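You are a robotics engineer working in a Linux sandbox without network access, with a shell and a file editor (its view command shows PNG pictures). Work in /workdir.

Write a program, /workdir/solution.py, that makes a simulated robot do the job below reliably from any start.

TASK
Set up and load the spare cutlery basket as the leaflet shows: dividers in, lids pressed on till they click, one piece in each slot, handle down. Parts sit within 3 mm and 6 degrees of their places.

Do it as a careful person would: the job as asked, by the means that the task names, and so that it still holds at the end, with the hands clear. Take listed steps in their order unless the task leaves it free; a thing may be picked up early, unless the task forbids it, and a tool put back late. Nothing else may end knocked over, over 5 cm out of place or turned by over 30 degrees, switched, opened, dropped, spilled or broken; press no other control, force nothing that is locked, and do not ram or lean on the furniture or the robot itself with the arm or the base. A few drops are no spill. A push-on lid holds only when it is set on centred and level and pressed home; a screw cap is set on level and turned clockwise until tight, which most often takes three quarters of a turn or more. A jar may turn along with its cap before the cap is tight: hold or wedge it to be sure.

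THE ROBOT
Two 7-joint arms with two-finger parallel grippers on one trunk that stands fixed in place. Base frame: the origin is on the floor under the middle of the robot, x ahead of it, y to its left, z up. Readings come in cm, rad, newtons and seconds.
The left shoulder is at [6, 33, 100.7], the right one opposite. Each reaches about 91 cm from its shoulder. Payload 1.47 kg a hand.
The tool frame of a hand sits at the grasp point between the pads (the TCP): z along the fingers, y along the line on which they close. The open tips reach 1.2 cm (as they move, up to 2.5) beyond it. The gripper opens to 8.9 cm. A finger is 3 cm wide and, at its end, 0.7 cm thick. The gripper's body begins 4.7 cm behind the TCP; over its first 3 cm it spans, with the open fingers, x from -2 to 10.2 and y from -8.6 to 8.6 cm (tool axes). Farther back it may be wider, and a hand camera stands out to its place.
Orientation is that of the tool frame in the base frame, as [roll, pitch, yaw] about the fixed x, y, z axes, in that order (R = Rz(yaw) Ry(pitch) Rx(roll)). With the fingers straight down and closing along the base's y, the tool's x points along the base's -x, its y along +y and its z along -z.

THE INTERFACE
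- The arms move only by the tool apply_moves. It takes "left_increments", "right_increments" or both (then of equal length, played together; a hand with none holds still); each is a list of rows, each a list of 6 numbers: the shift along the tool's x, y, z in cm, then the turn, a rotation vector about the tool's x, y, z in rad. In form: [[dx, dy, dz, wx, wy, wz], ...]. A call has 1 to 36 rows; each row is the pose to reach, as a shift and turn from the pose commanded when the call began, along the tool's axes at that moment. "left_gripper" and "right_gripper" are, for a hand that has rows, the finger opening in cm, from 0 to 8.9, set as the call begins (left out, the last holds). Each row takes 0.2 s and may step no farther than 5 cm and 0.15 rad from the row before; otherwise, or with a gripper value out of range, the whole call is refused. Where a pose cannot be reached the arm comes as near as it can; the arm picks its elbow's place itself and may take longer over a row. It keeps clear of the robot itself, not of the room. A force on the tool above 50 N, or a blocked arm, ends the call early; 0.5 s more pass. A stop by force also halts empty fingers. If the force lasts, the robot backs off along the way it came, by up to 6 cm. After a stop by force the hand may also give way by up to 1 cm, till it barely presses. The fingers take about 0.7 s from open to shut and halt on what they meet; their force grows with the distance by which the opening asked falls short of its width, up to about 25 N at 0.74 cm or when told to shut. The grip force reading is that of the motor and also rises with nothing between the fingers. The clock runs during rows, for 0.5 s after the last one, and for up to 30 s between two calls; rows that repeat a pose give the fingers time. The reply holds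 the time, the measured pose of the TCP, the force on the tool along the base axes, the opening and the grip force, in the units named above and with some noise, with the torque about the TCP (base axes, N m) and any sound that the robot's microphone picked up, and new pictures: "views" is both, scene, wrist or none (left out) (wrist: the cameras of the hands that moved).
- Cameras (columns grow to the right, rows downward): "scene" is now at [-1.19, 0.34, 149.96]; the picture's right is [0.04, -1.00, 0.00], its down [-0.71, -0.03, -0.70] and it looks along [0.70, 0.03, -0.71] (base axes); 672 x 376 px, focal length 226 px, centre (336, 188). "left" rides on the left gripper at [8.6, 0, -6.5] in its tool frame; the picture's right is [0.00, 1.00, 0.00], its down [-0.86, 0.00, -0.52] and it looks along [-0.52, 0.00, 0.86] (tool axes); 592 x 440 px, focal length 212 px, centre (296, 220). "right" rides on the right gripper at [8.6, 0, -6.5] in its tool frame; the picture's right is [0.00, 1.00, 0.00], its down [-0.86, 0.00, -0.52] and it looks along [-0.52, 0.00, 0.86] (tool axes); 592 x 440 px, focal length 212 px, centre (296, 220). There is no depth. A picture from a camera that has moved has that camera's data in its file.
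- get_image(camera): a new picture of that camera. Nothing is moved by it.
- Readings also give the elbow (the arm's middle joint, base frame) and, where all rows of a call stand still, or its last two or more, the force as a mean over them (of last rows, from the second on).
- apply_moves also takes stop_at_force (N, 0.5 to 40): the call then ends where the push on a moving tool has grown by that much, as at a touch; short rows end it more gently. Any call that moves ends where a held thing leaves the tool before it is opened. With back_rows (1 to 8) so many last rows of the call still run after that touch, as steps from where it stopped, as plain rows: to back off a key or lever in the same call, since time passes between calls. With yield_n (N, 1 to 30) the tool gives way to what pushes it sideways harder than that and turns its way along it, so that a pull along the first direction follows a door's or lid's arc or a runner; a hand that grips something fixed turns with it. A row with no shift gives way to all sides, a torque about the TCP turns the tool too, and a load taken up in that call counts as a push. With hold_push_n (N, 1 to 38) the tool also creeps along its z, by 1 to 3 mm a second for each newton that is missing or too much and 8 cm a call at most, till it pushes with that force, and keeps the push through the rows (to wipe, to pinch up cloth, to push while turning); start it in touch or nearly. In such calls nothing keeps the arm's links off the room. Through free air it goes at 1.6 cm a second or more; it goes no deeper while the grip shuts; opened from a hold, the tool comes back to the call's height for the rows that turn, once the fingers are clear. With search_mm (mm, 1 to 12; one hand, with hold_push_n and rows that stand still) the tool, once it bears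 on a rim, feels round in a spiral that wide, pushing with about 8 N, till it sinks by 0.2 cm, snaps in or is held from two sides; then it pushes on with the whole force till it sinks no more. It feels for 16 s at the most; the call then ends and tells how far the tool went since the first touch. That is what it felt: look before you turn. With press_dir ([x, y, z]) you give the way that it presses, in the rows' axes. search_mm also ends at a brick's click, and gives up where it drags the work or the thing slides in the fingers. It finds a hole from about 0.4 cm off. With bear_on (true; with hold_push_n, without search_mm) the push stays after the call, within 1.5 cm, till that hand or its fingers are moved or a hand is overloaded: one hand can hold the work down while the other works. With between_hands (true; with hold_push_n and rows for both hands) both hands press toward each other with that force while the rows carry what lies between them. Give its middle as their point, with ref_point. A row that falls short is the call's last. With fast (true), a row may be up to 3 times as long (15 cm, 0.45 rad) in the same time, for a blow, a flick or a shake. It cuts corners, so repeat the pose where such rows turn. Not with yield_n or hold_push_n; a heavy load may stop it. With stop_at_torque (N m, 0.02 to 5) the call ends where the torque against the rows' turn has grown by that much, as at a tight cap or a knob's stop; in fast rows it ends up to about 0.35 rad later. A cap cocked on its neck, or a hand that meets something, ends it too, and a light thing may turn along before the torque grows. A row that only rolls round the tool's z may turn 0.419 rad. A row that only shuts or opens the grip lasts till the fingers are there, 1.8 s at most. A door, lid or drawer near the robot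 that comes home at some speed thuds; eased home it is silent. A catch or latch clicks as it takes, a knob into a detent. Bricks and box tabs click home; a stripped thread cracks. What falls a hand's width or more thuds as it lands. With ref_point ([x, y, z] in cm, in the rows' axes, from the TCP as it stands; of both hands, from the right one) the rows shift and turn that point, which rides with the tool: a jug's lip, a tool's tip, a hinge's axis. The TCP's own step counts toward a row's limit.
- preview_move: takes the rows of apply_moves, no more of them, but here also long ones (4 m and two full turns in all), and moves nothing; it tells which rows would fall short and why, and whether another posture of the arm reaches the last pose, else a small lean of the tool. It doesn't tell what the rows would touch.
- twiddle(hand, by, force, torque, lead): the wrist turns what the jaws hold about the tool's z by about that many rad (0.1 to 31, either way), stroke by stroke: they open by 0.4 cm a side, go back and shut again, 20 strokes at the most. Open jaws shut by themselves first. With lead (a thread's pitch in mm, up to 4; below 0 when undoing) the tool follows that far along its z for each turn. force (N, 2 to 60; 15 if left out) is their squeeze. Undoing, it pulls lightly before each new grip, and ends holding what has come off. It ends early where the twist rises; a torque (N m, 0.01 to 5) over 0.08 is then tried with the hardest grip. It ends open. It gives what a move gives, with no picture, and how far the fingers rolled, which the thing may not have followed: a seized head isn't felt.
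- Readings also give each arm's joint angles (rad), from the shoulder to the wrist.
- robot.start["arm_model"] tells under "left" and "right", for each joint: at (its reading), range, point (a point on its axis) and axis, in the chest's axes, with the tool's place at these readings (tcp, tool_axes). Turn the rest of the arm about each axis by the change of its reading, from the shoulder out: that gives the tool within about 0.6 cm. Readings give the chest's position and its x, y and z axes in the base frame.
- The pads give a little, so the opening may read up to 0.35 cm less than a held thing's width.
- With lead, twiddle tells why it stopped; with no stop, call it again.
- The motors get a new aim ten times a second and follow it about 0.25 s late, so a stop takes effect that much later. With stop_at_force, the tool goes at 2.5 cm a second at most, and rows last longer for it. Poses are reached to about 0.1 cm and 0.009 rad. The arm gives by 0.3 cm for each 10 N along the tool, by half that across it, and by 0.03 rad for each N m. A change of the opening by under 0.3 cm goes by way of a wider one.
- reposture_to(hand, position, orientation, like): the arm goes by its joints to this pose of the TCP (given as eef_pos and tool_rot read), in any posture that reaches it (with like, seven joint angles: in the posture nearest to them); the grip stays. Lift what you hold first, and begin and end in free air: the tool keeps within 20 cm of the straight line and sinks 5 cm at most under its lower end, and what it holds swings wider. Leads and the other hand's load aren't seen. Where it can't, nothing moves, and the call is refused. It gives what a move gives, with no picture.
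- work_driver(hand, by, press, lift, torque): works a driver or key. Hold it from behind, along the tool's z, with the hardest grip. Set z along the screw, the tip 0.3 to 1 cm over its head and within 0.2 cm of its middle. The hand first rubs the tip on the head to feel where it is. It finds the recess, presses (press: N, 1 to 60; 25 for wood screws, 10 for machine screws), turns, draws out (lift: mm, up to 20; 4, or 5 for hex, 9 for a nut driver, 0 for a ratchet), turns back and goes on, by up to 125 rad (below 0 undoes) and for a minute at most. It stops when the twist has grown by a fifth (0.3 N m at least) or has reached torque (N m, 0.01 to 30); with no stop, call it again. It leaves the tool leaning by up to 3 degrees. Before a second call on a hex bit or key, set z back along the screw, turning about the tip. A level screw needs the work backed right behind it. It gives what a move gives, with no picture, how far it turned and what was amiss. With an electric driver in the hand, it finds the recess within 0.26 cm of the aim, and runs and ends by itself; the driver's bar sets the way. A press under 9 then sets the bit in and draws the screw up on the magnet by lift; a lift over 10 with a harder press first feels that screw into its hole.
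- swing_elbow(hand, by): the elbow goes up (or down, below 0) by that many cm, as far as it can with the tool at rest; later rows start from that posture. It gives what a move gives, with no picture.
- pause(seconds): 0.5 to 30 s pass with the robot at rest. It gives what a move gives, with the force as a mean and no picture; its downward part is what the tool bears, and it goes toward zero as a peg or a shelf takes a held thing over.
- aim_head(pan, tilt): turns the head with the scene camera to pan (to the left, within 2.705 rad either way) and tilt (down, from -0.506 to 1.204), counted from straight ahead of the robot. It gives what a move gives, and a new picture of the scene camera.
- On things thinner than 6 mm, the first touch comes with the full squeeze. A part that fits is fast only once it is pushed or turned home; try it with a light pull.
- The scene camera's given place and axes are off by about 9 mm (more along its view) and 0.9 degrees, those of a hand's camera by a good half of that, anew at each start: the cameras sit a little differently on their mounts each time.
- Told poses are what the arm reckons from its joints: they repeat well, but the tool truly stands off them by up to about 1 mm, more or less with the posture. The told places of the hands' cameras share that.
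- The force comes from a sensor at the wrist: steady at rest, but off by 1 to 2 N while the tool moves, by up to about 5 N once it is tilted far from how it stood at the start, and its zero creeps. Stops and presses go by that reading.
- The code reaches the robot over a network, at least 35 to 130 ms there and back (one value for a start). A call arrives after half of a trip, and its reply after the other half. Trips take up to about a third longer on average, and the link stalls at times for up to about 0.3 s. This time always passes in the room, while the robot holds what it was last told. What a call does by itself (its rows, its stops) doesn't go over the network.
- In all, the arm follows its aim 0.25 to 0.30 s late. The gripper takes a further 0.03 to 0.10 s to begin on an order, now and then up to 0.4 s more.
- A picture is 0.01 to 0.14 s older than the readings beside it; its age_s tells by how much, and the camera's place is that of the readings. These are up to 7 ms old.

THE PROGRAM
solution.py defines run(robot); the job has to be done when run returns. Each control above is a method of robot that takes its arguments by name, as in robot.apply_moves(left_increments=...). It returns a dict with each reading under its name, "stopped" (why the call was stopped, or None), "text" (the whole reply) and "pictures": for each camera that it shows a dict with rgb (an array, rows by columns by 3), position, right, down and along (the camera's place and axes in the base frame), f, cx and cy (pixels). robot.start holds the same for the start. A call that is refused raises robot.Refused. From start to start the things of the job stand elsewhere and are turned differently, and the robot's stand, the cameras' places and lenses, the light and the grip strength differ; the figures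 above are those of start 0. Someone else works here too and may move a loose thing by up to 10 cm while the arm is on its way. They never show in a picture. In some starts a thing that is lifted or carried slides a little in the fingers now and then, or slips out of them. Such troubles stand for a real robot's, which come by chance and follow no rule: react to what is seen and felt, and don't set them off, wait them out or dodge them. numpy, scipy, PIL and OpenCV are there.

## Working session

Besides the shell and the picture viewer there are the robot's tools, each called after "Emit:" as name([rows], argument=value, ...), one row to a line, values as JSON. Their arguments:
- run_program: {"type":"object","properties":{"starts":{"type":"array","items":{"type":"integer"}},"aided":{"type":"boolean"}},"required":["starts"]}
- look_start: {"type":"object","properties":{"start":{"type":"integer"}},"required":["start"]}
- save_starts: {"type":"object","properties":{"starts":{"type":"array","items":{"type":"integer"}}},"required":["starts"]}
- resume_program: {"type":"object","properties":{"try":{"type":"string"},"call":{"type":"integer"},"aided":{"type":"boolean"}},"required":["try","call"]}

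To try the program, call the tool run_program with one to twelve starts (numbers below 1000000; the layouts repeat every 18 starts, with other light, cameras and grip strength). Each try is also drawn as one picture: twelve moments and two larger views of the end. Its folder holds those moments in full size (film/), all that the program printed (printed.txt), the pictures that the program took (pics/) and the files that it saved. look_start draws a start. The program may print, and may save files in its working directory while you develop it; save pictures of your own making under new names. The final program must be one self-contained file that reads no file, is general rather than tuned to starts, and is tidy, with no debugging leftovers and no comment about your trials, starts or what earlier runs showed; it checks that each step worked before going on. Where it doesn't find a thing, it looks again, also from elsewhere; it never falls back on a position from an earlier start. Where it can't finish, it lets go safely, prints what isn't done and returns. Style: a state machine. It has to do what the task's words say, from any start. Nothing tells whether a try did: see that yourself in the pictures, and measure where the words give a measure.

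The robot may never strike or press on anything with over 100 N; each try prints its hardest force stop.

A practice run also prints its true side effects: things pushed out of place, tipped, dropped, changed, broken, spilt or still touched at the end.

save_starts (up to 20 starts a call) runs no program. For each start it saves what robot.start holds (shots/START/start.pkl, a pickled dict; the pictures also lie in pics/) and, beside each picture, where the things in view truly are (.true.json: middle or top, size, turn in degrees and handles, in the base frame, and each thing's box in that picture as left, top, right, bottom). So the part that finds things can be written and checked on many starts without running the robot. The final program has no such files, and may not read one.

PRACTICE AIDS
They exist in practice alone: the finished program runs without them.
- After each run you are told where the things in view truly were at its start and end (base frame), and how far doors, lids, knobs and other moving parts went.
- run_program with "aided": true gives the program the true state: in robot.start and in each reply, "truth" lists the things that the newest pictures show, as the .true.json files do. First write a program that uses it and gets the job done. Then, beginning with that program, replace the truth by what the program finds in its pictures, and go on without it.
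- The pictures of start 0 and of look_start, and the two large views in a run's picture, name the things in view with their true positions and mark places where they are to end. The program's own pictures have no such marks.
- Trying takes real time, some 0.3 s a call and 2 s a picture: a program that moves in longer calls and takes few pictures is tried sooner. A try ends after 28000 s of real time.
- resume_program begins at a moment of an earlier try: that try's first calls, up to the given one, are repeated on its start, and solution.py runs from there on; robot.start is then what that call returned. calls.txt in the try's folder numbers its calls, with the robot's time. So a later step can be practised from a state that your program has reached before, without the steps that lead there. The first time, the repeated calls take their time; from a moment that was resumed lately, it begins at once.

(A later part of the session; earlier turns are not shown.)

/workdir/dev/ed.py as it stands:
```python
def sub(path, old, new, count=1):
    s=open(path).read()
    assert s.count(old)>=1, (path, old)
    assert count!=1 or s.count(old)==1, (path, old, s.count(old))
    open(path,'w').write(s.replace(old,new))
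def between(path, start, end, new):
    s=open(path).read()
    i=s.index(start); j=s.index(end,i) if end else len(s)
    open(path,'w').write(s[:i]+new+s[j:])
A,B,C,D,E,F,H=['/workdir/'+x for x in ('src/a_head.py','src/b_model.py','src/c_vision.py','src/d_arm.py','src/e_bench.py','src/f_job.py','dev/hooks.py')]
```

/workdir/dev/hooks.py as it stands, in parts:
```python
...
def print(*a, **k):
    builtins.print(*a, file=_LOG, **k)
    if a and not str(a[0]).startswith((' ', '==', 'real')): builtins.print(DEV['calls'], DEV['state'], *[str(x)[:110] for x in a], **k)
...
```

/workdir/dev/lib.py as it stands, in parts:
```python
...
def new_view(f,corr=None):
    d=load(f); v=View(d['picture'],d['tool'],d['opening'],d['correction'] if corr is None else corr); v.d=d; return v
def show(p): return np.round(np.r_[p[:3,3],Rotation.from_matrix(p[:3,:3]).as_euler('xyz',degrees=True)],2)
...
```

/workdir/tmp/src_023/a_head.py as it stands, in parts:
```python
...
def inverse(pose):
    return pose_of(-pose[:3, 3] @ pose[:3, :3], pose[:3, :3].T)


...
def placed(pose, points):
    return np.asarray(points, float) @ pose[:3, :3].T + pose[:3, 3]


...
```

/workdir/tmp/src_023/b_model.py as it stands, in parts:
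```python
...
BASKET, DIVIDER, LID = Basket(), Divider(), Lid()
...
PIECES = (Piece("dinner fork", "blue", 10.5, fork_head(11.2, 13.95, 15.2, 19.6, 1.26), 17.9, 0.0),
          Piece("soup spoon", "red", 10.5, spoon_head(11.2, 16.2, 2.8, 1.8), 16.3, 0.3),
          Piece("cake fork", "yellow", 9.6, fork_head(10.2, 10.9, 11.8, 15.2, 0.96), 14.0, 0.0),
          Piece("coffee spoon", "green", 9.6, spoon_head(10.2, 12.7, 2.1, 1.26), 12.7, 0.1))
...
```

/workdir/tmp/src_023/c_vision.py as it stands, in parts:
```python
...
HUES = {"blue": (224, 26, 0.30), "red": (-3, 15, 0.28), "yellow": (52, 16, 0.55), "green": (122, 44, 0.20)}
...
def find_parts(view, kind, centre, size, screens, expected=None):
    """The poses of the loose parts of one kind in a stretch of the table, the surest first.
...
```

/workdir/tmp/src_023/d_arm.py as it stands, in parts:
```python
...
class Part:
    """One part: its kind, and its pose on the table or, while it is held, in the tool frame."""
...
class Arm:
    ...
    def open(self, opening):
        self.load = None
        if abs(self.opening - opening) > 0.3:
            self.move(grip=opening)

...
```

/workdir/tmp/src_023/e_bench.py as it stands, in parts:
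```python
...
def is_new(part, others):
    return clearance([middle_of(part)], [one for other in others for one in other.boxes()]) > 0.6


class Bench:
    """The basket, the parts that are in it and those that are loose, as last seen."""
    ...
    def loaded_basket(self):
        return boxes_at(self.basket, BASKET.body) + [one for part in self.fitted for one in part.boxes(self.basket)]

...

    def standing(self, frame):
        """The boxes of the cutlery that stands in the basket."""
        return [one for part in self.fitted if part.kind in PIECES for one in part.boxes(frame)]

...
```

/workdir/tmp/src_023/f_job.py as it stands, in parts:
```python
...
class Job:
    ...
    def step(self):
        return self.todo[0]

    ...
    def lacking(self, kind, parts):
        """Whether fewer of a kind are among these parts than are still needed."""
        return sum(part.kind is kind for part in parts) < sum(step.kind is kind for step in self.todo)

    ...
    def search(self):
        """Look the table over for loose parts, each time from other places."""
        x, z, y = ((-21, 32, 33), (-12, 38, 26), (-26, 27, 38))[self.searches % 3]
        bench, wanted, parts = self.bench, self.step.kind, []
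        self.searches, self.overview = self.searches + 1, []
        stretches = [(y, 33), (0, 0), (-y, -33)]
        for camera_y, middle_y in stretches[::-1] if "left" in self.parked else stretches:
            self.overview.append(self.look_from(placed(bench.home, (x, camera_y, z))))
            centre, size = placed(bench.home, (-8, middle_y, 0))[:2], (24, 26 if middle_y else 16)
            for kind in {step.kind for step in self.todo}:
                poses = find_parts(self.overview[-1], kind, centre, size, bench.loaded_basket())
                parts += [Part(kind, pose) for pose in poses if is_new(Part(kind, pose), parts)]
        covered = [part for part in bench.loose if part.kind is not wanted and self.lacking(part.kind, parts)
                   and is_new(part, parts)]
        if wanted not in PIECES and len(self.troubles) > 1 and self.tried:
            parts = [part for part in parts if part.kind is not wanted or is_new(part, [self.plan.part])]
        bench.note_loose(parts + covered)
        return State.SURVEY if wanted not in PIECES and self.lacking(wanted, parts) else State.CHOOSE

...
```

```bash
cd /workdir; export OMP_NUM_THREADS=1; cat > tmp/h1.py <<'EOF'
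import sys; sys.path.insert(0,'dev')
from lib import *
import lib
def unpackfit(o): return [Part({k.name:k for k in (DIVIDER,LID,*PIECES)}[p[1]],p[2]) for p in o[1]]
BASE=dict(HUES)
runs=sorted(glob.glob(sys.argv[1]))[int(sys.argv[2])::int(sys.argv[3])]
for r in runs:
    fs=sorted(glob.glob(r+'/v*search*'))
    groups=[]
    for f in fs:
        n=int(os.path.basename(f)[1:5])
        if groups and n-groups[-1][-1][0]<12 and len(groups[-1])<3: groups[-1].append((n,f))
        else: groups.append([(n,f)])
    for g in groups:
        if len(g)<3: continue
        vs=[new_view(f) for _,f in g]; d=vs[0].d
        b=Bench(); b.basket=d['basket']; b.fitted=unpackfit(d['fitted']); home=d['home']
        out=[]
        for k in PIECES:
            need=3-sum(p.kind is k for p in b.fitted)
            if not need: continue
            parts=[]
            HUES.update(BASE)
            for v in vs:
                y=placed(inverse(home),v.camera[:3,3])[1]; my=0 if abs(y)<10 else 33*np.sign(y)
                centre,size=placed(home,(-8,my,0))[:2],(24,26 if my else 16)
                parts+=[Part(k,p) for p in find_parts(v,k,centre,size,b.loaded_basket()) if is_new(Part(k,p),parts)]
            n0=len(parts)
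            for v in vs:
                parts+=[Part(k,p) for p in find_parts(v,k,placed(home,(-8,0,0))[:2],(24,59),b.loaded_basket()) if is_new(Part(k,p),parts)]
            n1=len(parts)
            HUES.update({n:(a,w,s*0.55) for n,(a,w,s) in BASE.items()})
            for v in vs:
                parts+=[Part(k,p) for p in find_parts(v,k,placed(home,(-8,0,0))[:2],(24,59),b.loaded_basket()) if is_new(Part(k,p),parts)]
            n2=len(parts)
            if (n0,n1,n2)!=(need,)*3: out.append(f"{k.tint} need {need} found {n0} {n1} {n2} "+' '.join(str(show(p.pose)[[0,1,2,5]]) for p in parts[n0:]))
        print(g[0][1][5:],d['label'],'; '.join(out),flush=True)
EOF
(python3 tmp/h1.py 'runs/023*' 0 2 > tmp/h1a.txt &  python3 tmp/h1.py 'runs/023*' 1 2 > tmp/h1b.txt; wait); cat tmp/h1a.txt tmp/h1b.txt
```

```text
023_start84/v0024_search_l.pkl divider 1 yellow need 3 found 3 3 14 [ 38.7   17.47  76.2  -86.62] [39.27 -6.68 76.2  93.28] [ 53.51 -41.07  76.18  -0.23] [ 39.33  41.53  76.2  -89.47] [ 38.33 -43.22  76.2   -0.42] [  59.06  -43.2    76.19 -179.53] [ 38.95 -32.7   76.2  -86.61] [38.89 16.65 76.2  86.52] [ 48.16 -40.97  76.19   0.18] [ 49.62 -53.29  76.21  89.46] [ 47.8  -43.7   76.21 -82.99]
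023_start84/v0207_search_l.pkl dinner fork 1 yellow need 3 found 3 3 15 [ 39.2  -12.37  76.2  -89.53] [39.22 -0.88 76.2  90.02] [ 39.29 -12.75  76.2   93.5 ] [ 71.18  60.35  76.21 -84.42] [39.29 11.   76.2  93.2 ] [ 39.36 -32.41  76.2  -89.1 ] [ 65.83 -41.07  76.19 178.96] [ 38.34 -43.2   76.2   -0.54] [ 71.54 -53.2   76.2   89.91] [ 73.94 -43.64  76.2  -97.33] [ 50.21 -53.27  76.2   93.03] [ 48.8  -53.04  76.2  102.89]
023_start84/v0289_search_l.pkl dinner fork 2 blue need 2 found 2 3 3 [  47.31   10.45   76.19 -157.99]; yellow need 3 found 3 3 13 [ 39.18 -12.06  76.2  -89.66] [39.27 10.34 76.2  93.2 ] [ 39.26 -11.6   76.2   93.33] [ 53.59 -41.19  76.19   1.46] [ 38.34 -43.23  76.2   -0.36] [ 38.96 -32.44  76.2  -86.71] [ 72.74 -53.24  76.22  89.99] [ 71.65 -53.17  76.18  91.7 ] [ 50.19 -43.73  76.21 -93.44] [ 47.13 -43.69  76.2  -83.15]
023_start84/v0534_search_r.pkl cake fork 1 yellow need 3 found 2 3 11 [48.3  -6.39 76.2  84.55] [ 39.31   6.    76.2  -93.57] [ 49.84 -53.19  76.2   90.07] [ 53.5  -41.16  76.18   0.84] [ 38.32 -43.26  76.2   -0.23] [ 38.91 -32.41  76.2  -86.43] [38.85 16.58 76.2  86.79] [  59.06  -43.17   76.19 -179.62] [ 72.12  60.38  76.19 -85.92]
023_start84/v0542_search_l.pkl cake fork 1 yellow need 3 found 2 3 9 [48.44 -4.57 76.2  84.02] [ 39.39 -22.26  76.21  90.28] [ 39.38   7.75  76.21 -89.96] [ 39.41  46.23  76.2  -89.92] [75.78 25.4  76.2  90.52] [56.23 43.39 76.2  -0.06] [ 75.34  48.9   76.2  -87.75]
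023_start84/v0549_search_r.pkl cake fork 1 yellow need 3 found 1 2 11 [ 53.43 -23.31  76.21   0.11] [ 38.63   3.34  76.2  -90.46] [ 71.02 -53.47  76.21  92.79] [ 38.6  -18.9   76.2   90.05] [ 74.21 -57.86  76.2   92.7 ] [38.6  16.37 76.2  90.12] [ 38.65 -28.46  76.2  -89.99] [48.19 -5.31 76.19 82.79] [39.22 10.46 76.2  93.85] [76.71 42.47 76.2  87.28]
023_start84/v0610_search_l.pkl cake fork 2 yellow need 2 found 1 2 11 [48.2  -4.11 76.19 83.81] [ 39.11  -9.47  76.2  -89.7 ] [39.14 -8.55 76.21 90.  ] [ 39.18  16.54  76.2  -90.06] [ 53.49 -41.04  76.18   0.12] [ 38.89 -32.39  76.2  -86.42] [ 38.31 -43.28  76.2   -0.11] [38.83 16.63 76.2  86.47] [ 50.27 -53.23  76.2   94.31] [ 49.62 -53.03  76.2  102.39]
023_start84/v0618_search_r.pkl cake fork 2 yellow need 2 found 1 2 17 [48.41 -4.58 76.2  84.  ] [57.99 43.16 76.21  0.76] [ 39.51  46.82  76.2  -89.72] [ 75.6   44.05  76.21 -89.24] [ 48.07  42.34  76.2  163.86] [ 39.35 -18.8   76.21 -89.94] [ 39.4  -15.39  76.21  90.38] [ 39.36   6.9   76.21 -89.87] [ 71.86  53.6   76.2  -90.1 ] [73.87 50.74 76.2  98.32] [50.29 50.78 76.2  84.09] [ 81.68 -15.38  76.2  119.26] [38.3  51.45 76.2  67.46] [ 45.02  60.35  76.2  -75.03] [43.96 43.67 76.2  98.08] [45.85 42.75 76.2  87.76]
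023_start84/v0625_search_l.pkl cake fork 2 yellow need 2 found 0 1 12 [ 53.48 -23.33  76.2    0.19] [38.46  7.79 76.2  90.05] [38.45  0.6  76.2  89.39] [ 45.81  60.51  76.2  -93.34] [ 38.31 -10.81  76.2   85.75] [71.6  46.7  76.21 91.54] [73.38 47.27 76.2  98.29] [48.21 -5.31 76.18 82.58] [ 39.18 -28.4   76.2  -89.89] [ 71.03 -53.45  76.19  90.33] [ 38.65 -18.83  76.2   90.17] [ 74.32 -57.42  76.2   92.74]
023_start84/v0641_search_r.pkl cake fork 2 yellow need 2 found 1 2 14 [48.36 -6.55 76.2  84.3 ] [ 71.94 -53.23  76.19  90.49] [ 49.56 -53.27  76.21  84.11] [ 74.13 -43.67  76.2  -98.62] [ 39.4  -32.41  76.2  -89.45] [ 38.33 -43.26  76.19   0.03] [ 53.6  -41.83  76.19  -0.31] [ 39.38  41.53  76.2  -89.76] [39.41 17.3  76.2  89.7 ] [  59.09  -43.21   76.19 -179.97] [ 39.23  -7.75  76.21 -89.85] [39.29 -6.19 76.2  93.31] [ 39.23  16.4   76.2  -89.98]
023_start84/v0683_search_l.pkl cake fork 3 yellow need 1 found 0 1 13 [48.29 -4.14 76.19 84.1 ] [ 73.68  60.4   76.19 -83.07] [ 39.2   15.6   76.2  -89.89] [39.27 -6.19 76.2  93.33] [ 38.75  -7.41  76.21 -86.88] [73.38 43.49 76.21 98.38] [ 53.57 -41.14  76.18   1.58] [ 38.36 -43.18  76.2   -0.8 ] [ 38.97 -32.48  76.2  -86.61] [ 39.38  25.77  76.2  -93.01] [ 59.17 -43.23  76.19 179.86] [ 71.8  -53.21  76.21  90.03] [ 50.12 -53.27  76.2   89.92]
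023_start84/v0691_search_r.pkl cake fork 3 yellow need 1 found 0 1 9 [48.42 -4.53 76.2  83.95] [ 39.62 -43.23  76.2   90.56] [ 39.51  47.39  76.2  -89.79] [55.88 43.28 76.2  -0.31] [ 75.06  49.74  76.2  -85.75] [ 47.94  42.5   76.2  161.29] [ 39.36   6.38  76.21 -89.63] [ 39.5  -22.87  76.21  91.25] [ 78.5  -29.16  76.2  100.5 ]
023_start84/v0698_search_l.pkl cake fork 3 yellow need 1 found 0 0 10 [38.48  8.58 76.2  90.01] [38.45 -6.38 76.19 86.13] [76.28 42.97 76.2  88.2 ] [77.54 43.55 76.2  84.1 ] [ 74.63  51.77  76.19 -88.68] [48.26 -5.32 76.19 82.65] [ 39.2  -28.62  76.2  -89.99] [ 38.57 -18.19  76.19  86.26] [ 70.98 -53.42  76.2   90.04] [ 74.34 -57.78  76.2   92.61]
023_start84/v0712_search_r.pkl cake fork 3 yellow need 1 found 0 1 8 [48.38 -6.51 76.2  84.59] [ 71.64 -53.22  76.21  92.27] [ 39.37   6.31  76.2  -90.1 ] [ 49.68 -53.29  76.21  87.77] [ 38.36 -43.28  76.2   -0.08] [ 38.98 -32.75  76.2  -86.75] [ 39.24 -10.54  76.2  -89.53] [39.32  2.71 76.2  93.3 ]
023_start84/v0725_search_r.pkl cake fork 3 yellow need 1 found 0 1 15 [48.45 -4.59 76.2  83.92] [ 39.58 -43.34  76.21  90.02] [ 39.51  45.88  76.2  -89.87] [ 39.38 -19.46  76.21 -89.91] [ 39.41 -14.66  76.21  90.37] [ 42.66  60.36  76.2  -89.92] [ 39.35   7.37  76.21 -89.  ] [ 58.57  60.28  76.2  -89.96] [ 78.16 -28.63  76.2   90.39] [50.3  50.77 76.2  83.86] [57.27 50.7  76.2  91.44] [ 63.66  57.78  76.2  -88.76] [ 60.34  53.69  76.21 -64.01] [ 81.42 -15.02  76.2  119.97] [ 54.59  58.25  76.2  -90.48]
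023_start84/v0739_search_r.pkl cake fork 3 yellow need 1 found 0 0 12 [ 38.61   3.08  76.2  -90.33] [ 70.94 -53.38  76.19  90.25] [ 38.59 -18.47  76.2   90.11] [ 74.52 -57.79  76.19  94.4 ] [48.2  -5.32 76.18 82.52] [38.44 16.26 76.2  85.75] [ 38.59 -28.31  76.2  -89.66] [38.49  7.95 76.2  90.11] [77.83 43.94 76.21 88.28] [70.47 47.1  76.2  82.31] [ 68.63  58.53  76.2  -92.09] [71.91 46.35 76.2  79.91]
023_start84/v0754_search_r.pkl cake fork 3 yellow need 1 found 0 1 14 [48.37 -6.55 76.2  84.45] [ 50.54 -43.74  76.21 -95.68] [ 39.   -49.3   76.2   88.37] [ 53.48 -41.17  76.18   0.75] [ 38.36 -43.32  76.19   0.58] [ 38.81  41.04  76.2  -85.18] [ 39.21 -11.1   76.2  -89.47] [ 39.26 -11.48  76.21  90.12] [ 57.47  60.42  76.2  -90.47] [44.66 50.84 76.2  92.08] [54.99 50.82 76.2  88.11] [ 62.03  43.32  76.2  113.46] [70.14 50.85 76.19 95.35] [38.56 43.35 76.21 31.45]
023_start84/v0768_search_r.pkl cake fork 3 yellow need 1 found 0 1 15 [48.48 -4.58 76.2  83.93] [ 39.72 -43.19  76.2   90.54] [ 39.48  46.44  76.2  -90.22] [58.02 43.33 76.2   0.31] [ 39.33 -15.53  76.21 -88.77] [ 39.38   7.93  76.21 -89.15] [ 39.57 -15.31  76.21  91.47] [ 72.58  60.33  76.2  -82.08] [ 45.41  60.31  76.2  -78.43] [50.28 50.76 76.2  83.6 ] [ 77.11 -29.31  76.2   87.9 ] [ 70.41  60.35  76.2  -89.01] [ 81.7  -15.37  76.2  117.58] [ 82.5  -25.46  76.2  123.81] [44.07 43.62 76.2  98.59]
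023_start84/v0782_search_r.pkl cake fork 3 yellow need 1 found 0 0 9 [ 38.63   3.36  76.2  -90.23] [ 71.05 -53.47  76.21  92.07] [ 38.61 -19.14  76.2   90.06] [ 73.93 -50.31  76.21 -86.43] [48.31 -5.31 76.19 83.75] [ 39.16 -28.46  76.2  -89.98] [ 38.46  22.02  76.2  -90.03] [72.25 43.7  76.21 89.02] [76.5  42.5  76.2  86.49]
023_start84/v0797_search_r.pkl cake fork 3 yellow need 1 found 0 1 11 [48.37 -6.54 76.2  84.48] [ 71.54 -53.17  76.19  90.73] [ 72.8  -53.16  76.2   89.2 ] [ 39.43   6.1   76.2  -93.78] [ 50.21 -53.24  76.2   92.45] [ 49.63 -52.98  76.2  104.3 ] [ 53.52 -41.15  76.18   0.78] [ 38.35 -43.24  76.19  -0.36] [ 38.94 -32.11  76.19 -86.51] [ 39.44  25.91  76.2  -93.25] [ 39.24 -10.5   76.2  -89.55]
023_start86/v0024_search_l.pkl divider 1 blue need 3 found 3 3 6 [ 39.74  29.85  76.2  -64.57] [  47.45   -6.76   76.19 -117.1 ] [ 47.97  22.19  76.2  115.84]; yellow need 3 found 3 3 9 [ 39.06 -17.95  76.2  -86.68] [ 71.77 -48.1   76.2   92.52] [ 77.2  -33.82  76.2   94.01] [ 39.34   3.98  76.2  -89.96] [ 79.5  -44.71  76.2  -89.13] [ 39.35  16.89  76.2  -93.12]
023_start88/v0024_search_l.pkl divider 1 blue need 3 found 3 3 4 [  47.47  -39.68   76.2  -143.25]; yellow need 3 found 3 3 11 [43.24 45.68 76.2  86.26] [50.09 45.7  76.2  86.78] [44.07 39.97 76.2  94.12] [45.04 45.67 76.2  89.27] [56.33 45.71 76.2  89.63] [ 39.05  -5.92  76.2  -87.15] [ 52.52 -65.62  76.2   83.07] [ 71.61 -58.03  76.18  87.28]
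023_start88/v0211_search_l.pkl dinner fork 1 blue need 3 found 3 5 5 [ 59.13 -14.68  76.2  137.53] [47.23 -6.18 76.2  28.38]; yellow need 3 found 3 3 13 [50.06 45.68 76.2  86.95] [ 44.36  55.25  76.2  -84.31] [56.23 45.67 76.2  88.83] [ 43.55  48.5   76.2  -86.5 ] [63.56 45.79 76.19 97.93] [54.82 45.68 76.2  93.67] [ 39.08  -6.28  76.2  -86.84] [ 46.11  55.25  76.2  -78.91] [39.59 -5.76 76.2  93.35] [ 71.93 -58.09  76.2   92.12]
023_start88/v0300_search_l.pkl dinner fork 3 blue need 1 found 1 3 3 [ 59.24 -14.79  76.2  137.68] [47.23 -6.16 76.2  28.27]; yellow need 3 found 3 3 11 [50.07 45.69 76.2  88.76] [ 45.08  55.27  76.2  -87.07] [44.15 39.21 76.2  95.32] [ 63.42  55.33  76.2  -90.3 ] [61.58 45.74 76.19 88.05] [54.65 45.7  76.2  90.39] [ 57.05  55.31  76.2  -89.1 ] [ 71.76 -58.07  76.19  90.6 ]
023_start88/v0325_search_l.pkl dinner fork 3 blue need 1 found 1 3 3 [ 49.04  -5.63  76.2  -38.94] [48.18 -6.57 76.2  24.62]; yellow need 3 found 3 3 13 [57.57 45.64 76.2  92.9 ] [72.19 43.32 76.2  91.1 ] [50.54 45.63 76.2  85.52] [66.64 45.64 76.2  91.39] [44.37 45.58 76.2  88.12] [ 77.5  -29.34  76.2   84.9 ] [ 53.66 -45.96  76.18   1.03] [ 73.16 -57.01  76.2   90.22] [  68.68  -48.76   76.2  -128.39] [  69.19  -50.55   76.2  -118.73]
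023_start88/v0350_search_l.pkl dinner fork 3 red need 3 found 1 3 3 [53.6  17.61 76.19 -0.08] [53.55 12.45 76.2   0.07]; yellow need 3 found 1 3 15 [ 53.62 -28.07  76.2    0.08] [ 53.62 -23.67  76.2    0.14] [49.59 45.74 76.2  87.05] [44.61 45.72 76.2  89.8 ] [38.17 47.06 76.2  60.21] [ 71.03  48.25  76.2  -89.26] [ 44.22  48.19  76.21 -83.23] [72.93 38.65 76.21 87.19] [54.56 45.73 76.2  91.67] [ 49.33  43.36  76.2  106.46] [ 56.28  55.34  76.19 -87.48] [ 71.33 -58.27  76.21  93.83] [ 78.53 -62.36  76.21  99.86] [  47.51  -48.63   76.2  -107.02]
023_start90/v0025_search_l.pkl divider 1 yellow need 3 found 3 3 11 [ 68.77 -46.63  76.19  -0.28] [ 54.24 -40.79  76.2  -90.08] [ 86.89 -58.22  76.2   91.47] [ 73.19 -56.04  76.2  -92.4 ] [ 80.93 -56.18  76.2  -98.96] [ 81.02 -65.68  76.2   83.61] [ 68.67 -65.6   76.2   86.17] [ 77.63 -58.17  76.2   93.38]
023_start90/v0169_search_r.pkl lid 3 yellow need 3 found 3 3 15 [ 86.89 -58.21  76.19  91.71] [ 68.74 -65.6   76.2   90.29] [ 80.98 -65.68  76.2   81.68] [ 78.12 -58.22  76.2   92.22] [ 58.81 -65.55  76.2   70.29] [ 73.77 -56.08  76.2  -95.54] [ 78.73 -60.23  76.2   67.37] [  78.68  -56.2    76.19 -101.3 ] [ 65.4  -48.67  76.21 -96.34] [ 71.54 -49.5   76.2  -79.86] [ 75.23 -51.81  76.2  -80.12] [ 68.76 -46.62  76.19  -0.25]
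023_start90/v0568_search_r.pkl coffee spoon 1 
023_start90/v0701_search_r.pkl coffee spoon 3 
023_start92/v0024_search_l.pkl divider 1 yellow need 3 found 3 3 7 [55.75 55.69 76.2  89.53] [ 75.38 -34.1   76.19  90.21] [ 79.44 -33.54  76.2  -89.2 ] [ 53.17 -40.1   76.2  -83.59]
023_start94/v0025_search_l.pkl divider 1 blue need 3 found 3 3 4 [ 57.49 -12.3   76.2   -0.12]; yellow need 3 found 3 3 4 [70.56 45.65 76.2  90.2 ]
023_start85/v0024_search_l.pkl divider 1 yellow need 3 found 3 3 9 [ 40.52  53.43  76.2  -90.58] [ 34.9  -12.35  76.21  90.48] [40.66 50.72 76.2  92.92] [51.04 50.9  76.2  84.89] [ 50.53  60.43  76.2  -94.71] [57.35 50.94 76.19 90.  ]
023_start87/v0025_search_l.pkl divider 1 yellow need 3 found 3 3 9 [ 54.3   -8.41  76.2  -90.14] [90.19  5.26 76.2  89.59] [54.33 -8.1  76.2  89.98] [70.47 45.89 76.2  87.2 ] [64.6  45.94 76.2  91.44] [58.37 45.98 76.2  86.18]
023_start89/v0025_search_l.pkl divider 1 yellow need 3 found 3 3 11 [ 54.09  65.41  76.2  -90.47] [54.44 -1.54 76.2  90.24] [88.9  48.48 76.2  96.64] [ 56.59  65.43  76.2  -90.77] [ 59.3   59.8   76.2  -77.53] [61.3  51.97 76.2  90.35] [ 68.54 -35.99  76.18  -0.34] [ 67.55 -40.95  76.2    4.34]
023_start91/v0024_search_l.pkl divider 1 yellow need 3 found 3 3 16 [ 44.34  -1.75  76.2  -89.6 ] [44.36 -2.17 76.2  90.1 ] [  67.8    50.35   76.2  -122.48] [49.76 50.93 76.2  92.51] [49.55 45.19 76.2  79.92] [ 58.58 -40.98  76.18   0.14] [43.92 17.41 76.2  86.69] [ 44.53 -35.77  76.2  -92.8 ] [  68.59  -44.2    76.2  -175.57] [ 76.82 -53.19  76.21  89.58] [ 55.28 -44.59  76.2  -91.02] [ 48.68 -60.68  76.2   69.26] [ 53.44 -60.71  76.2   88.97]
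023_start91/v0565_search_r.pkl coffee spoon 3 
023_start93/v0025_search_l.pkl divider 1 yellow need 3 found 3 3 10 [46.67 34.14 76.2  87.99] [ 42.52  50.32  76.2  -90.06] [ 39.25  50.34  76.2  -90.14] [71.43 40.72 76.19 88.78] [ 73.57  43.11  76.22 -84.07] [ 53.68 -50.89  76.18  -0.45] [38.91 13.17 76.2  86.78]
023_start95/v0027_search_l.pkl divider 1 yellow need 3 found 3 3 8 [39.24 -3.89 76.21 90.06] [ 38.8   20.37  76.2  -87.02] [ 53.38 -36.    76.18  -0.46] [ 39.33  35.54  76.2  -93.  ] [ 78.82 -32.65  76.2  -87.41]
023_start95/v0119_search_l.pkl lid 1 yellow need 3 found 3 3 9 [39.2  -3.34 76.21 89.95] [ 39.02  65.25  76.2  -90.41] [40.24 52.29 76.2  77.58] [ 53.38 -36.04  76.18  -0.49] [ 53.03 -38.69  76.2  -88.84] [ 79.52 -33.78  76.2  -89.28]
023_start95/v0214_search_r.pkl lid 4 yellow need 3 found 3 3 7 [ 53.34 -35.99  76.18  -0.55] [ 39.29 -36.73  76.2   92.61] [39.23 -5.11 76.21 90.16] [ 38.81  21.98  76.2  -87.14]
023_start95/v0305_search_l.pkl dinner fork 2 blue need 2 found 2 3 3 [ 53.28  10.39  76.2  150.69]; yellow need 3 found 3 3 9 [ 39.18  -2.7   76.21 -89.75] [39.22  7.39 76.2  90.1 ] [39.22 -2.22 76.2  90.18] [ 53.64 -36.91  76.2    0.71] [ 39.28 -21.06  76.2  -89.83] [ 79.21 -42.34  76.2   94.5 ]
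```

```bash
cd /workdir; export OMP_NUM_THREADS=1; cat > tmp/e1.py <<'EOF'
import sys; sys.path.insert(0,'dev')
from ed import *
sub(E,'''    def standing(self, frame):''','''    def gather(self, parts, view, kind, middle_y, half_y):
        """Add to some parts the other loose ones of a kind that a picture shows in a stretch of the table."""
        centre = placed(self.home, (-8, middle_y, 0))[:2]
        for pose in find_parts(view, kind, centre, (24, half_y), self.loaded_basket()):
            if is_new(Part(kind, pose), parts):
                parts.append(Part(kind, pose))

    def standing(self, frame):''')
sub(F,'''        """Look the table over for loose parts, each time from other places."""''',
'''        """Look the table over for loose parts, each time from other places.

        Each picture serves for the stretch below it, and for the rest where glare hides a handle from above.
        """''')
sub(F,'''            centre, size = placed(bench.home, (-8, middle_y, 0))[:2], (24, 26 if middle_y else 16)
            for kind in {step.kind for step in self.todo}:
                poses = find_parts(self.overview[-1], kind, centre, size, bench.loaded_basket())
                parts += [Part(kind, pose) for pose in poses if is_new(Part(kind, pose), parts)]
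''','''            for kind in {step.kind for step in self.todo}:
                bench.gather(parts, self.overview[-1], kind, middle_y, 26 if middle_y else 16)
        for view in self.overview:
            if wanted in PIECES and self.lacking(wanted, parts):
                bench.gather(parts, view, wanted, 0, 59)
''')
EOF
python3 tmp/e1.py; grep -n "== insert_piece cake fork 1" runs/023_start84/log.txt; awk '/== insert_piece cake fork 1/{f=1} f{print; n++} n>150{exit}' runs/023_start84/log.txt | cut -c1-200 | sed 's/ q \[[^]]*\]//'
```

```text
864:== insert_piece cake fork 1 (call 471, cpu 144, real 1474)
1048:== insert_piece cake fork 1 (call 574, cpu 171, real 1766)
== insert_piece cake fork 1 (call 471, cpu 144, real 1474)
  472 t934 r rep  [34.92, -44.24, 105.29] F [0.0, -0.7, 0.2] w 2.79
  473 t936 l app 4 [47.83, 17.4, 92.45] F [-0.3, 2.3, -1.6] w 1.87
  474 t939 l rep  [49.55, -7.93, 106.26] F [-1.4, 0.8, -0.2] w 1.87
  475 t940 l app 4 [49.53, -7.9, 101.22] F [-1.0, 1.0, -0.3] w 1.87
  look v0476_insert_piece_l.pkl
     match moved [-0.3  0.   0. ] [ 0.  -1.  -1.6]
     fit cake fork share 0.98 moved [-0.    0.12 -0.  ] [-0.    0.2   1.37] at [51.96 -6.47 94.21] [ 146.17  -72.08 -145.23]
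     twist -3.5
     shows back False
     fit Assembly share 0.85 moved [-0.24  0.22 -0.04] [ 0.07 -0.09 -0.01] at [63.91 -2.07 74.76] [ 0.07 -0.09 -0.04]
     fit Assembly share 0.86 moved [-0.24  0.22 -0.04] [ 0.07 -0.09 -0.02] at [63.91 -2.07 74.76] [ 0.07 -0.09 -0.05]
  477 t943 l app 9 [63.31, -7.52, 99.85] F [-1.1, 0.8, -0.4] w 1.87
  look v0478_insert_piece_l.pkl
     match moved [0. 0. 0.] [0. 0. 0.]
     fit cake fork share 0.96 moved [-0.   -0.01 -0.  ] [-0.    0.06  0.1 ] at [65.63 -6.1  92.8 ] [ 145.18  -72.93 -143.95]
     twist -1.5
     fit lid share 0.79 moved [ 0.05 -0.07 -0.  ] [-0.    0.    0.08] at [63.98 -5.18 82.7 ] [-0.    0.    0.03]
  479 t947 l app 21 [63.4, -7.64, 97.79] F [-0.7, 0.4, 0.7] w 1.87 stopped in row 16 (left hand): the force on the tool changed by as much as was asked; the co
  480 t951 l app 13 [66.5, -5.53, 98.37] F [-1.1, 1.5, 1.6] w 1.87 stopped in row 11 (left hand): the force on the tool changed by as much as was asked; the com
  481 t953 l app 5 [66.45, -5.65, 100.25] F [-0.8, 0.6, -0.9] w 1.87
  482 t954 l app 5 [63.37, -7.61, 99.73] F [-1.0, 0.4, -0.9] w 1.87
  look v0483_insert_piece_l.pkl
     match moved [0. 0. 0.] [-0.   1.  -0.8]
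     fit cake fork share 0.95 moved [ 0.    0.   -0.01] [ 0.   -0.38  0.42] at [65.63 -6.17 92.73] [ 144.07  -72.96 -142.63]
     twist -0.7
     fit lid share 0.81 moved [ 0.07 -0.11 -0.  ] [-0.    0.    0.04] at [63.99 -5.22 82.7 ] [-0.    0.   -0.01]
  484 t958 l app 21 [63.37, -7.65, 97.79] F [-1.2, 0.5, 0.4] w 1.87 stopped in row 15 (left hand): the force on the tool changed by as much as was asked; the c
  485 t962 l app 13 [66.49, -5.59, 98.36] F [-0.6, 0.8, 0.1] w 1.87 stopped in row 12 (left hand): the force on the tool changed by as much as was asked; the co
  486 t964 l app 5 [66.37, -5.64, 100.25] F [-0.8, 0.5, -0.7] w 1.87
  487 t965 l app 4 [63.38, -7.64, 99.75] F [-1.1, 1.1, -0.7] w 1.87
  look v0488_insert_piece_l.pkl
     match moved [0. 0. 0.] [-0.   0.  -0.8]
     fit cake fork share 0.91 moved [-0.   -0.01 -0.  ] [-0.   -0.06  0.26] at [65.7  -6.2  92.77] [ 144.37  -72.49 -143.04]
     twist -2.8
     fit lid share 0.74 moved [ 0.07 -0.08 -0.  ] [-0.   -0.    0.06] at [63.99 -5.19 82.7 ] [-0.   -0.    0.01]
  489 t969 l app 21 [63.35, -7.58, 97.8] F [-1.1, 0.6, 0.3] w 1.87 stopped in row 13 (left hand): the force on the tool changed by as much as was asked; the co
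  490 t973 l app 13 [66.53, -5.48, 98.35] F [-1.0, 0.6, 0.5] w 1.84 stopped in row 11 (left hand): the force on the tool changed by as much as was asked; the co
  491 t974 l app 5 [66.38, -5.61, 100.25] F [-0.6, 0.4, -0.7] w 1.84
  492 t976 l app 5 [63.46, -7.54, 99.86] F [-1.0, 0.7, -0.5] w 1.84
  look v0493_insert_piece_l.pkl
     match moved [0. 0. 0.] [-0.  -0.  -0.8]
     fit cake fork share 0.95 moved [-0.    0.01 -0.  ] [-0.    0.09  0.55] at [65.72 -6.11 92.85] [ 143.37  -72.97 -142.23]
     twist -4.4
     fit lid share 0.77 moved [ 0.03 -0.08 -0.  ] [-0.   -0.    0.06] at [63.95 -5.19 82.7 ] [-0.   -0.    0.01]
  494 t980 l app 21 [63.0, -7.56, 97.76] F [-0.9, 0.4, 0.5] w 1.84 stopped in row 16 (left hand): the force on the tool changed by as much as was asked; the co
  495 t984 l app 12 [66.39, -5.53, 98.36] F [-0.6, 0.5, -0.2] w 1.84 stopped in row 10 (left hand): the force on the tool changed by as much as was asked; the c
  496 t985 l app 5 [66.34, -5.55, 100.25] F [-0.8, 0.3, -0.8] w 1.84
  497 t987 l app 5 [63.36, -7.51, 99.71] F [-0.9, 0.8, -0.5] w 1.84
  look v0498_insert_piece_l.pkl
     match moved [0. 0. 0.] [0. 0. 0.]
     fit cake fork share 0.88 moved [-0.   -0.   -0.01] [-0.   -0.31 -0.16] at [65.68 -6.12 92.75] [ 145.21  -72.48 -144.22]
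     twist -2.6
     fit lid share 0.81 moved [ 0.07 -0.08 -0.  ] [-0.    0.    0.12] at [63.99 -5.19 82.7 ] [-0.    0.    0.08]
  499 t991 l app 21 [63.71, -7.61, 97.58] F [-0.7, 0.2, 0.5] w 1.84 stopped in row 17 (left hand): the force on the tool changed by as much as was asked; the c
  500 t995 l app 13 [66.52, -5.62, 98.29] F [-0.4, 1.1, 0.3] w 1.84 stopped in row 10 (left hand): the force on the tool changed by as much as was asked; the co
  501 t996 l app 5 [66.52, -5.67, 100.32] F [-1.4, 0.4, -0.6] w 1.84
  502 t998 l app 4 [63.6, -7.47, 99.55] F [-1.0, 0.6, -0.7] w 1.84
cake fork 1: the handle does not go into its slot
== recover cake fork 1 (call 502, cpu 147, real 1578)
  503 t999 l app 1 [63.6, -7.49, 99.59] F [-0.7, 0.6, -0.4] w 1.84
  504 t1000 l app 2 [63.59, -7.47, 100.96] F [-1.3, 0.7, -0.5] w 1.84
== lay_down cake fork 1 (call 504, cpu 147, real 1581)
  505 t1007 l app 9 [53.59, -7.45, 116.92] F [-1.1, 0.8, -0.6] w 1.84
  506 t1010 l rep  [43.09, 12.64, 93.52] F [-0.5, 1.8, -1.6] w 1.84
  507 t1012 l app 6 [47.99, 12.63, 83.53] F [-0.6, 2.4, -1.4] w 1.84
  508 t1013 l app 3 [47.97, 12.6, 79.5] F [-0.7, 1.9, -1.6] w 1.84
  509 t1016 l app 17 [48.06, 12.66, 77.44] F [-0.7, 2.2, -0.9] w 1.84 stopped in row 11 (left hand): the force on the tool changed by as much as was asked; the c
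  510 t1017 l app 1 [48.06, 12.66, 77.44] F [-0.7, 2.4, -1.2] w 3.13
  511 t1018 l app 4 [47.91, 12.65, 85.49] F [-0.4, 2.2, -1.2] w 3.13
== choose cake fork 1 (call 511, cpu 151, real 1609)
     plan left [47.94 -2.19 75.25  0.    0.   90.  ] cost 4.33 (0, np.int64(5), np.False_)
== pick cake fork 1 (call 511, cpu 153, real 1611)
  512 t1020 l app 1 [47.92, 12.62, 85.48] F [-0.6, 2.2, -1.2] w 2.86
  513 t1024 l app 4 [47.93, 12.7, 95.48] F [-0.7, 2.0, -1.1] w 2.86
  514 t1030 l rep  [47.93, 2.15, 96.83] F [-0.1, -0.8, 0.1] w 2.86
  515 t1031 l app 6 [47.94, 2.19, 86.85] F [0.0, -0.4, 0.7] w 2.86
  look v0516_pick_l.pkl
     fit cake fork share 1.00 moved [ 0.03 -0.04 -0.86] [-0.01 -2.26  0.87] at [47.9   5.48 75.45] [-0.03 -2.26 91.11]
     fit cake fork share 1.00 moved [ 0.07 -0.02 -0.05] [-0.02 -0.87  1.1 ] at [47.91  5.47 75.24] [-0.03 -0.87 91.1 ]
     match moved [0. 0. 0.] [0. 0. 0.]
     fit cake fork share 1.00 moved [-0.01 -0.   -0.  ] [-0. -0. -0.] at [47.91  5.48 75.15] [-0.  -0.  91.1]
  517 t1033 l app 4 [48.0, 2.24, 80.68] F [0.1, -0.4, 0.1] w 2.86
  518 t1036 l app 9 [48.02, 2.21, 77.74] F [-0.3, -0.5, 0.6] w 2.86
  519 t1037 l app 1 [48.01, 2.21, 77.76] F [-0.3, -0.5, 1.1] w 1.39
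  520 t1038 l app 5 [48.0, 2.2, 83.79] F [0.0, -0.7, 0.0] w 1.39
== hand_over cake fork 1 (call 520, cpu 155, real 1633)
  521 t1041 l app 4 [48.0, 2.28, 93.78] F [-0.1, -0.5, 0.1] w 0.17
  522 t1042 l rep  [47.96, 2.1, 93.69] F [0.1, -0.7, 0.1] w 0.0 heard: thud stopped (left hand): the held thing left the tool; the commanded pose is now the mea
cake fork 1: the part slipped out of the fingers
== recover cake fork 1 (call 522, cpu 156, real 1639)
  523 t1043 l app 1 [47.96, 2.11, 93.68] F [0.2, -0.8, 0.2] w 1.19
  524 t1044 l app 2 [47.93, 2.12, 94.68] F [0.0, -0.5, 0.0] w 1.19
== find_basket cake fork 1 (call 524, cpu 156, real 1640)
  525 t1046 r app 1 [34.92, -44.24, 105.29] F [0.0, -0.7, 0.3] w 0.0
  526 t1051 l rep  [34.94, 44.27, 105.31] F [-0.4, 0.4, -0.5] w 1.19
  527 t1054 r rep  [45.88, -2.08, 104.83] F [0.1, -0.7, 0.1] w 0.0
  look v0528_find_basket_r.pkl
     fit Assembly share 0.75 moved [ 0.31  0.   -0.08] [ 0.05 -0.17  0.08] at [64.23 -2.32 74.72] [ 0.05 -0.17  0.08]
     fit Assembly share 0.76 moved [ 0.32  0.   -0.08] [ 0.05 -0.17  0.08] at [64.23 -2.32 74.72] [ 0.05 -0.17  0.08]
     fit Assembly share 0.22 moved [ 0.5  -0.05 -0.64] [ 0.29 -0.17 -1.02] at [ 64.9  -40.6   74.16] [  0.3   -0.17 -89.02]
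     fit Assembly share 0.22 moved [ 0.49 -0.06 -0.61] [ 0.3  -0.25 -1.03] at [ 64.89 -40.6   74.19] [  0.3   -0.25 -89.03]
     fit Assembly share 0.75 moved [ 0.32 -0.24 -0.08] [ 0.09 -0.15  0.09] at [64.24 -2.31 74.72] [ 0.09 -0.15  0.05]
     fit Assembly share 0.75 moved [ 0.31 -0.24 -0.07] [ 0.1  -0.17  0.09] at [64.23 -2.31 74.73] [ 0.1  -0.17  0.04]
== inspect cake fork 1 (call 528, cpu 159, real 1654)
  529 t1060 r rep  [46.58, -3.15, 100.2] F [-0.2, -0.8, 0.1] w 0.0
  530 t1062 r rep  [47.17, -4.22, 95.66] F [-0.1, -0.7, 0.2] w 0.0
  531 t1065 r rep  [47.84, -5.34, 91.08] F [-0.1, -0.8, 0.2] w 0.0
  look v0532_inspect_r.pkl
     fit Assembly share 0.77 moved [-0.06 -0.01 -0.01] [ 0.06 -0.05 -0.13] at [64.16 -2.33 74.79] [ 0.06 -0.05 -0.06]
     fit Assembly share 0.77 moved [-0.06 -0.01 -0.01] [ 0.06 -0.05 -0.13] at [64.16 -2.33 74.79] [ 0.06 -0.05 -0.05]
== search cake fork 1 (call 532, cpu 160, real 1665)
  533 t1068 r rep  [40.04, -38.04, 96.78] F [0.0, -0.9, 0.2] w 0.0
  look v0534_search_r.pkl
  535 t1073 r rep  [39.25, -2.72, 96.85] F [-0.1, -0.8, 0.4] w 0.0
  look v0536_search_r.pkl
  537 t1075 l app 1 [34.96, 44.26, 105.31] F [-0.4, 0.1, -0.6] w 0.0
  538 t1078 r rep  [34.93, -44.27, 105.29] F [-0.2, -0.9, 0.3] w 0.0
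  539 t1080 l rep  [39.88, 32.62, 96.81] F [-1.0, 0.4, -0.9] w 0.0
  look v0540_search_l.pkl
     loose cake fork [ 53.41 -22.99  76.19   0.     0.     0.18] [ 58.21 -22.97  76.19]
     loose cake fork [ 53.43 -27.44  76.2   -0.    -0.     0.08] [ 58.23 -27.43  76.2 ]
     loose coffee spoon [ 53.39 -31.97  76.2   -0.    -0.    -0.11] [ 58.19 -31.98  76.2 ]
     loose coffee spoon [ 53.41 -36.45  76.2    0.01  -0.     0.5 ] [ 58.21 -36.41  76.2 ]
     loose coffee spoon [ 53.39 -40.9   76.2   -0.    -0.     0.38] [ 58.19 -40.86  76.2 ]
== choose cake fork 1 (call 540, cpu 162, real 1684)
== search cake fork 1 (call 540, cpu 162, real 1684)
  541 t1083 l rep  [48.2, 23.3, 102.8] F [-0.8, 0.3, -0.8] w 0.0
  look v0542_search_l.pkl
  543 t1087 l rep  [34.91, 44.29, 105.32] F [-0.6, 0.6, -0.8] w 0.0
  544 t1090 r rep  [48.23, -2.63, 102.85] F [0.0, -0.7, 0.5] w 0.0
  look v0545_search_r.pkl
  546 t1093 r rep  [48.31, -28.71, 102.85] F [0.1, -0.9, 0.2] w 0.0
  look v0547_search_r.pkl
     loose cake fork [ 53.36 -23.2   76.2   -0.01  -0.     0.12] [ 58.16 -23.19  76.2 ]
     loose cake fork [ 53.37 -27.69  76.21  -0.01  -0.01   0.17] [ 58.17 -27.67  76.21]
     loose coffee spoon [ 53.36 -32.12  76.2    0.     0.01   0.03] [ 58.16 -32.11  76.19]
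     loose coffee spoon [ 53.38 -36.58  76.19  -0.     0.02  -0.29] [ 58.18 -36.6   76.19]
     loose coffee spoon [ 53.35 -41.06  76.19  -0.     0.02  -0.09] [ 58.15 -41.07  76.19]
== choose cake fork 1 (call 547, cpu 165, real 1701)
== search cake fork 1 (call 547, cpu 165, real 1701)
  548 t1097 r rep  [35.11, -42.99, 91.81] F [-0.2, -0.9, 0.3] w 0.0
  look v0549_search_r.pkl
  550 t1102 r rep  [34.26, -2.72, 91.82] F [-0.2, -0.8, 0.2] w 0.0
  look v0551_search_r.pkl
  552 t1106 r rep  [34.97, -44.28, 105.32] F [-0.1, -1.0, 0.3] w 0.0
  553 t1108 l rep  [34.82, 37.57, 91.8] F [-1.0, 0.5, -0.5] w 0.0
  look v0554_search_l.pkl
     loose cake fork [ 52.54 -27.63  76.19   0.    -0.01   2.45] [ 57.34 -27.42  76.19]
     loose coffee spoon [ 53.43 -32.06  76.19   0.01   0.     0.47] [ 58.23 -32.02  76.19]
     loose coffee spoon [ 53.42 -36.47  76.2    0.    -0.     0.03] [ 58.22 -36.46  76.2 ]
```

```bash
cd /workdir; cat > tmp/h2.py <<'EOF'
import re,glob,sys,numpy as np,collections
rows=[]
for f in sorted(sum([glob.glob(p+'/log.txt') for p in sys.argv[1:]],[])):
    L=open(f).read().split('\n'); i=0
    blocks=[]; cur=None
    for l in L:
        if l.startswith('=='):
            cur=[l] if l.startswith('== insert_piece') else None
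            if cur: blocks.append(cur)
        elif cur is not None: cur.append(l)
    for b in blocks:
        calls=[(int(m.group(1)),int(m.group(2)),np.array(eval(m.group(3))),'stopped' in l) for l in b for m in [re.match(r'\s+(\d+) t\d+ . app (\d+) (\[[^]]*\])',l)] if m]
        att=[]
        for k,(n,r,p,st) in enumerate(calls):
            if 19<=r<=25 and k>0 and k+1<len(calls) and calls[k-1][2][2]-p[2]<3.2 and 10<=calls[k+1][1]<=15:
                att.append((round(p[2]-calls[k-1][2][2]+1.8,2),st,calls[k+1][3]))
        rows.append((f[5:-8],b[0][16:35],att))
print(collections.Counter(len(a) for _,_,a in rows))
for r in rows:
    if len(r[2])!=1 or r[2][0][2]: print(r)
z=np.array([a[0][0] for _,_,a in rows if a and not a[0][2] and a[0][1]]); print('first ok touch',len(z),np.percentile(z,[1,10,50,90,99]))
print('no touch', sum(1 for _,_,a in rows if a and not a[0][1]))
EOF
python3 tmp/h2.py 'runs/023*' 'runs/022*' 'runs/020*' 'runs/019*' 'runs/018*'
```

```text
Counter({1: 373, 0: 43, 2: 14, 5: 2, 3: 1})
('019_start60', 'dinner fork 3 (call', [(np.float64(-0.13), True, True), (np.float64(-0.13), True, False)])
('019_start60', 'cake fork 2 (call 4', [])
('019_start60', 'cake fork 3 (call 4', [])
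('019_start62', 'dinner fork 1 (call', [(np.float64(0.18), True, True), (np.float64(-0.05), True, False)])
('019_start62', 'dinner fork 2 (call', [(np.float64(-0.08), True, True), (np.float64(-0.16), True, False)])
('019_start65', 'soup spoon 3 (call ', [])
('020_start108', 'soup spoon 1 (call ', [])
('020_start109', 'soup spoon 1 (call ', [])
('020_start110', 'soup spoon 1 (call ', [])
('020_start110', 'coffee spoon 1 (cal', [])
('020_start114', 'soup spoon 1 (call ', [])
('020_start116', 'soup spoon 1 (call ', [])
('020_start116', 'soup spoon 1 (call ', [(np.float64(-0.08), True, True), (np.float64(-0.1), True, False)])
('020_start125', 'soup spoon 1 (call ', [])
('020_start125', 'soup spoon 1 (call ', [(np.float64(-0.42), True, True), (np.float64(-0.48), True, False)])
('022_start200', 'dinner fork 1 (call', [])
('022_start200', 'dinner fork 1 (call', [(np.float64(0.25), True, True), (np.float64(-0.15), True, False)])
('022_start200', 'dinner fork 2 (call', [])
('022_start200', 'cake fork 1 (call 1', [(np.float64(-0.11), True, True), (np.float64(-0.14), True, False)])
('022_start200', 'cake fork 3 (call 1', [])
('022_start202', 'dinner fork 2 (call', [])
('022_start202', 'dinner fork 3 (call', [])
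('022_start202', 'coffee spoon 3 (cal', [])
('022_start203', 'dinner fork 2 (call', [])
('022_start204', 'dinner fork 2 (call', [])
('022_start204', 'soup spoon 2 (call ', [])
('022_start204', 'cake fork 1 (call 4', [])
('022_start205', 'dinner fork 1 (call', [])
('022_start205', 'cake fork 3 (call 5', [])
('022_start205', 'coffee spoon 2 (cal', [])
('022_start205', 'coffee spoon 3 (cal', [])
('022_start205', 'coffee spoon 3 (cal', [])
('022_start206', 'dinner fork 2 (call', [(np.float64(0.01), True, True), (np.float64(-0.2), True, False)])
('022_start206', 'soup spoon 3 (call ', [])
('022_start206', 'cake fork 1 (call 4', [])
('022_start206', 'cake fork 2 (call 5', [])
('022_start206', 'cake fork 3 (call 6', [])
('022_start207', 'cake fork 2 (call 5', [(np.float64(0.14), True, True), (np.float64(-0.15), True, False)])
('022_start207', 'cake fork 3 (call 5', [])
('022_start207', 'coffee spoon 1 (cal', [])
('022_start208', 'dinner fork 1 (call', [])
('022_start208', 'soup spoon 3 (call ', [])
('022_start208', 'coffee spoon 1 (cal', [])
('022_start208', 'coffee spoon 1 (cal', [])
('022_start208', 'coffee spoon 1 (cal', [(np.float64(-0.11), True, True), (np.float64(-0.17), True, True), (np.float64(-0.18), True, False)])
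('022_start209', 'soup spoon 2 (call ', [])
('022_start209', 'soup spoon 3 (call ', [])
('022_start209', 'coffee spoon 2 (cal', [])
('022_start209', 'coffee spoon 2 (cal', [(np.float64(-0.02), True, True), (np.float64(-0.43), True, False)])
('023_start84', 'dinner fork 1 (call', [(np.float64(0.12), True, True), (np.float64(-0.12), True, False)])
('023_start84', 'dinner fork 2 (call', [])
('023_start84', 'cake fork 1 (call 4', [(np.float64(-0.26), True, True), (np.float64(-0.14), True, True), (np.float64(-0.15), True, True), (np.float64(-0.3), True, True), (np.float64(-0.33), True, True)])
('023_start84', 'cake fork 1 (call 5', [(np.float64(-0.27), True, True), (np.float64(-0.17), True, True), (np.float64(-0.18), True, True), (np.float64(-0.19), True, True), (np.float64(-0.36), True, False)])
('023_start86', 'cake fork 3 (call 4', [(np.float64(0.09), True, True), (np.float64(-0.42), True, False)])
('023_start88', 'cake fork 1 (call 5', [])
('023_start88', 'cake fork 2 (call 5', [])
('023_start88', 'coffee spoon 1 (cal', [])
('023_start90', 'soup spoon 1 (call ', [(np.float64(-0.18), True, True), (np.float64(-0.41), True, False)])
('023_start91', 'cake fork 1 (call 3', [(np.float64(-0.1), True, True), (np.float64(-0.35), True, False)])
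('023_start95', 'dinner fork 2 (call', [])
first ok touch 373 [-0.4256 -0.308  -0.14    0.03    0.1956]
no touch 0
```

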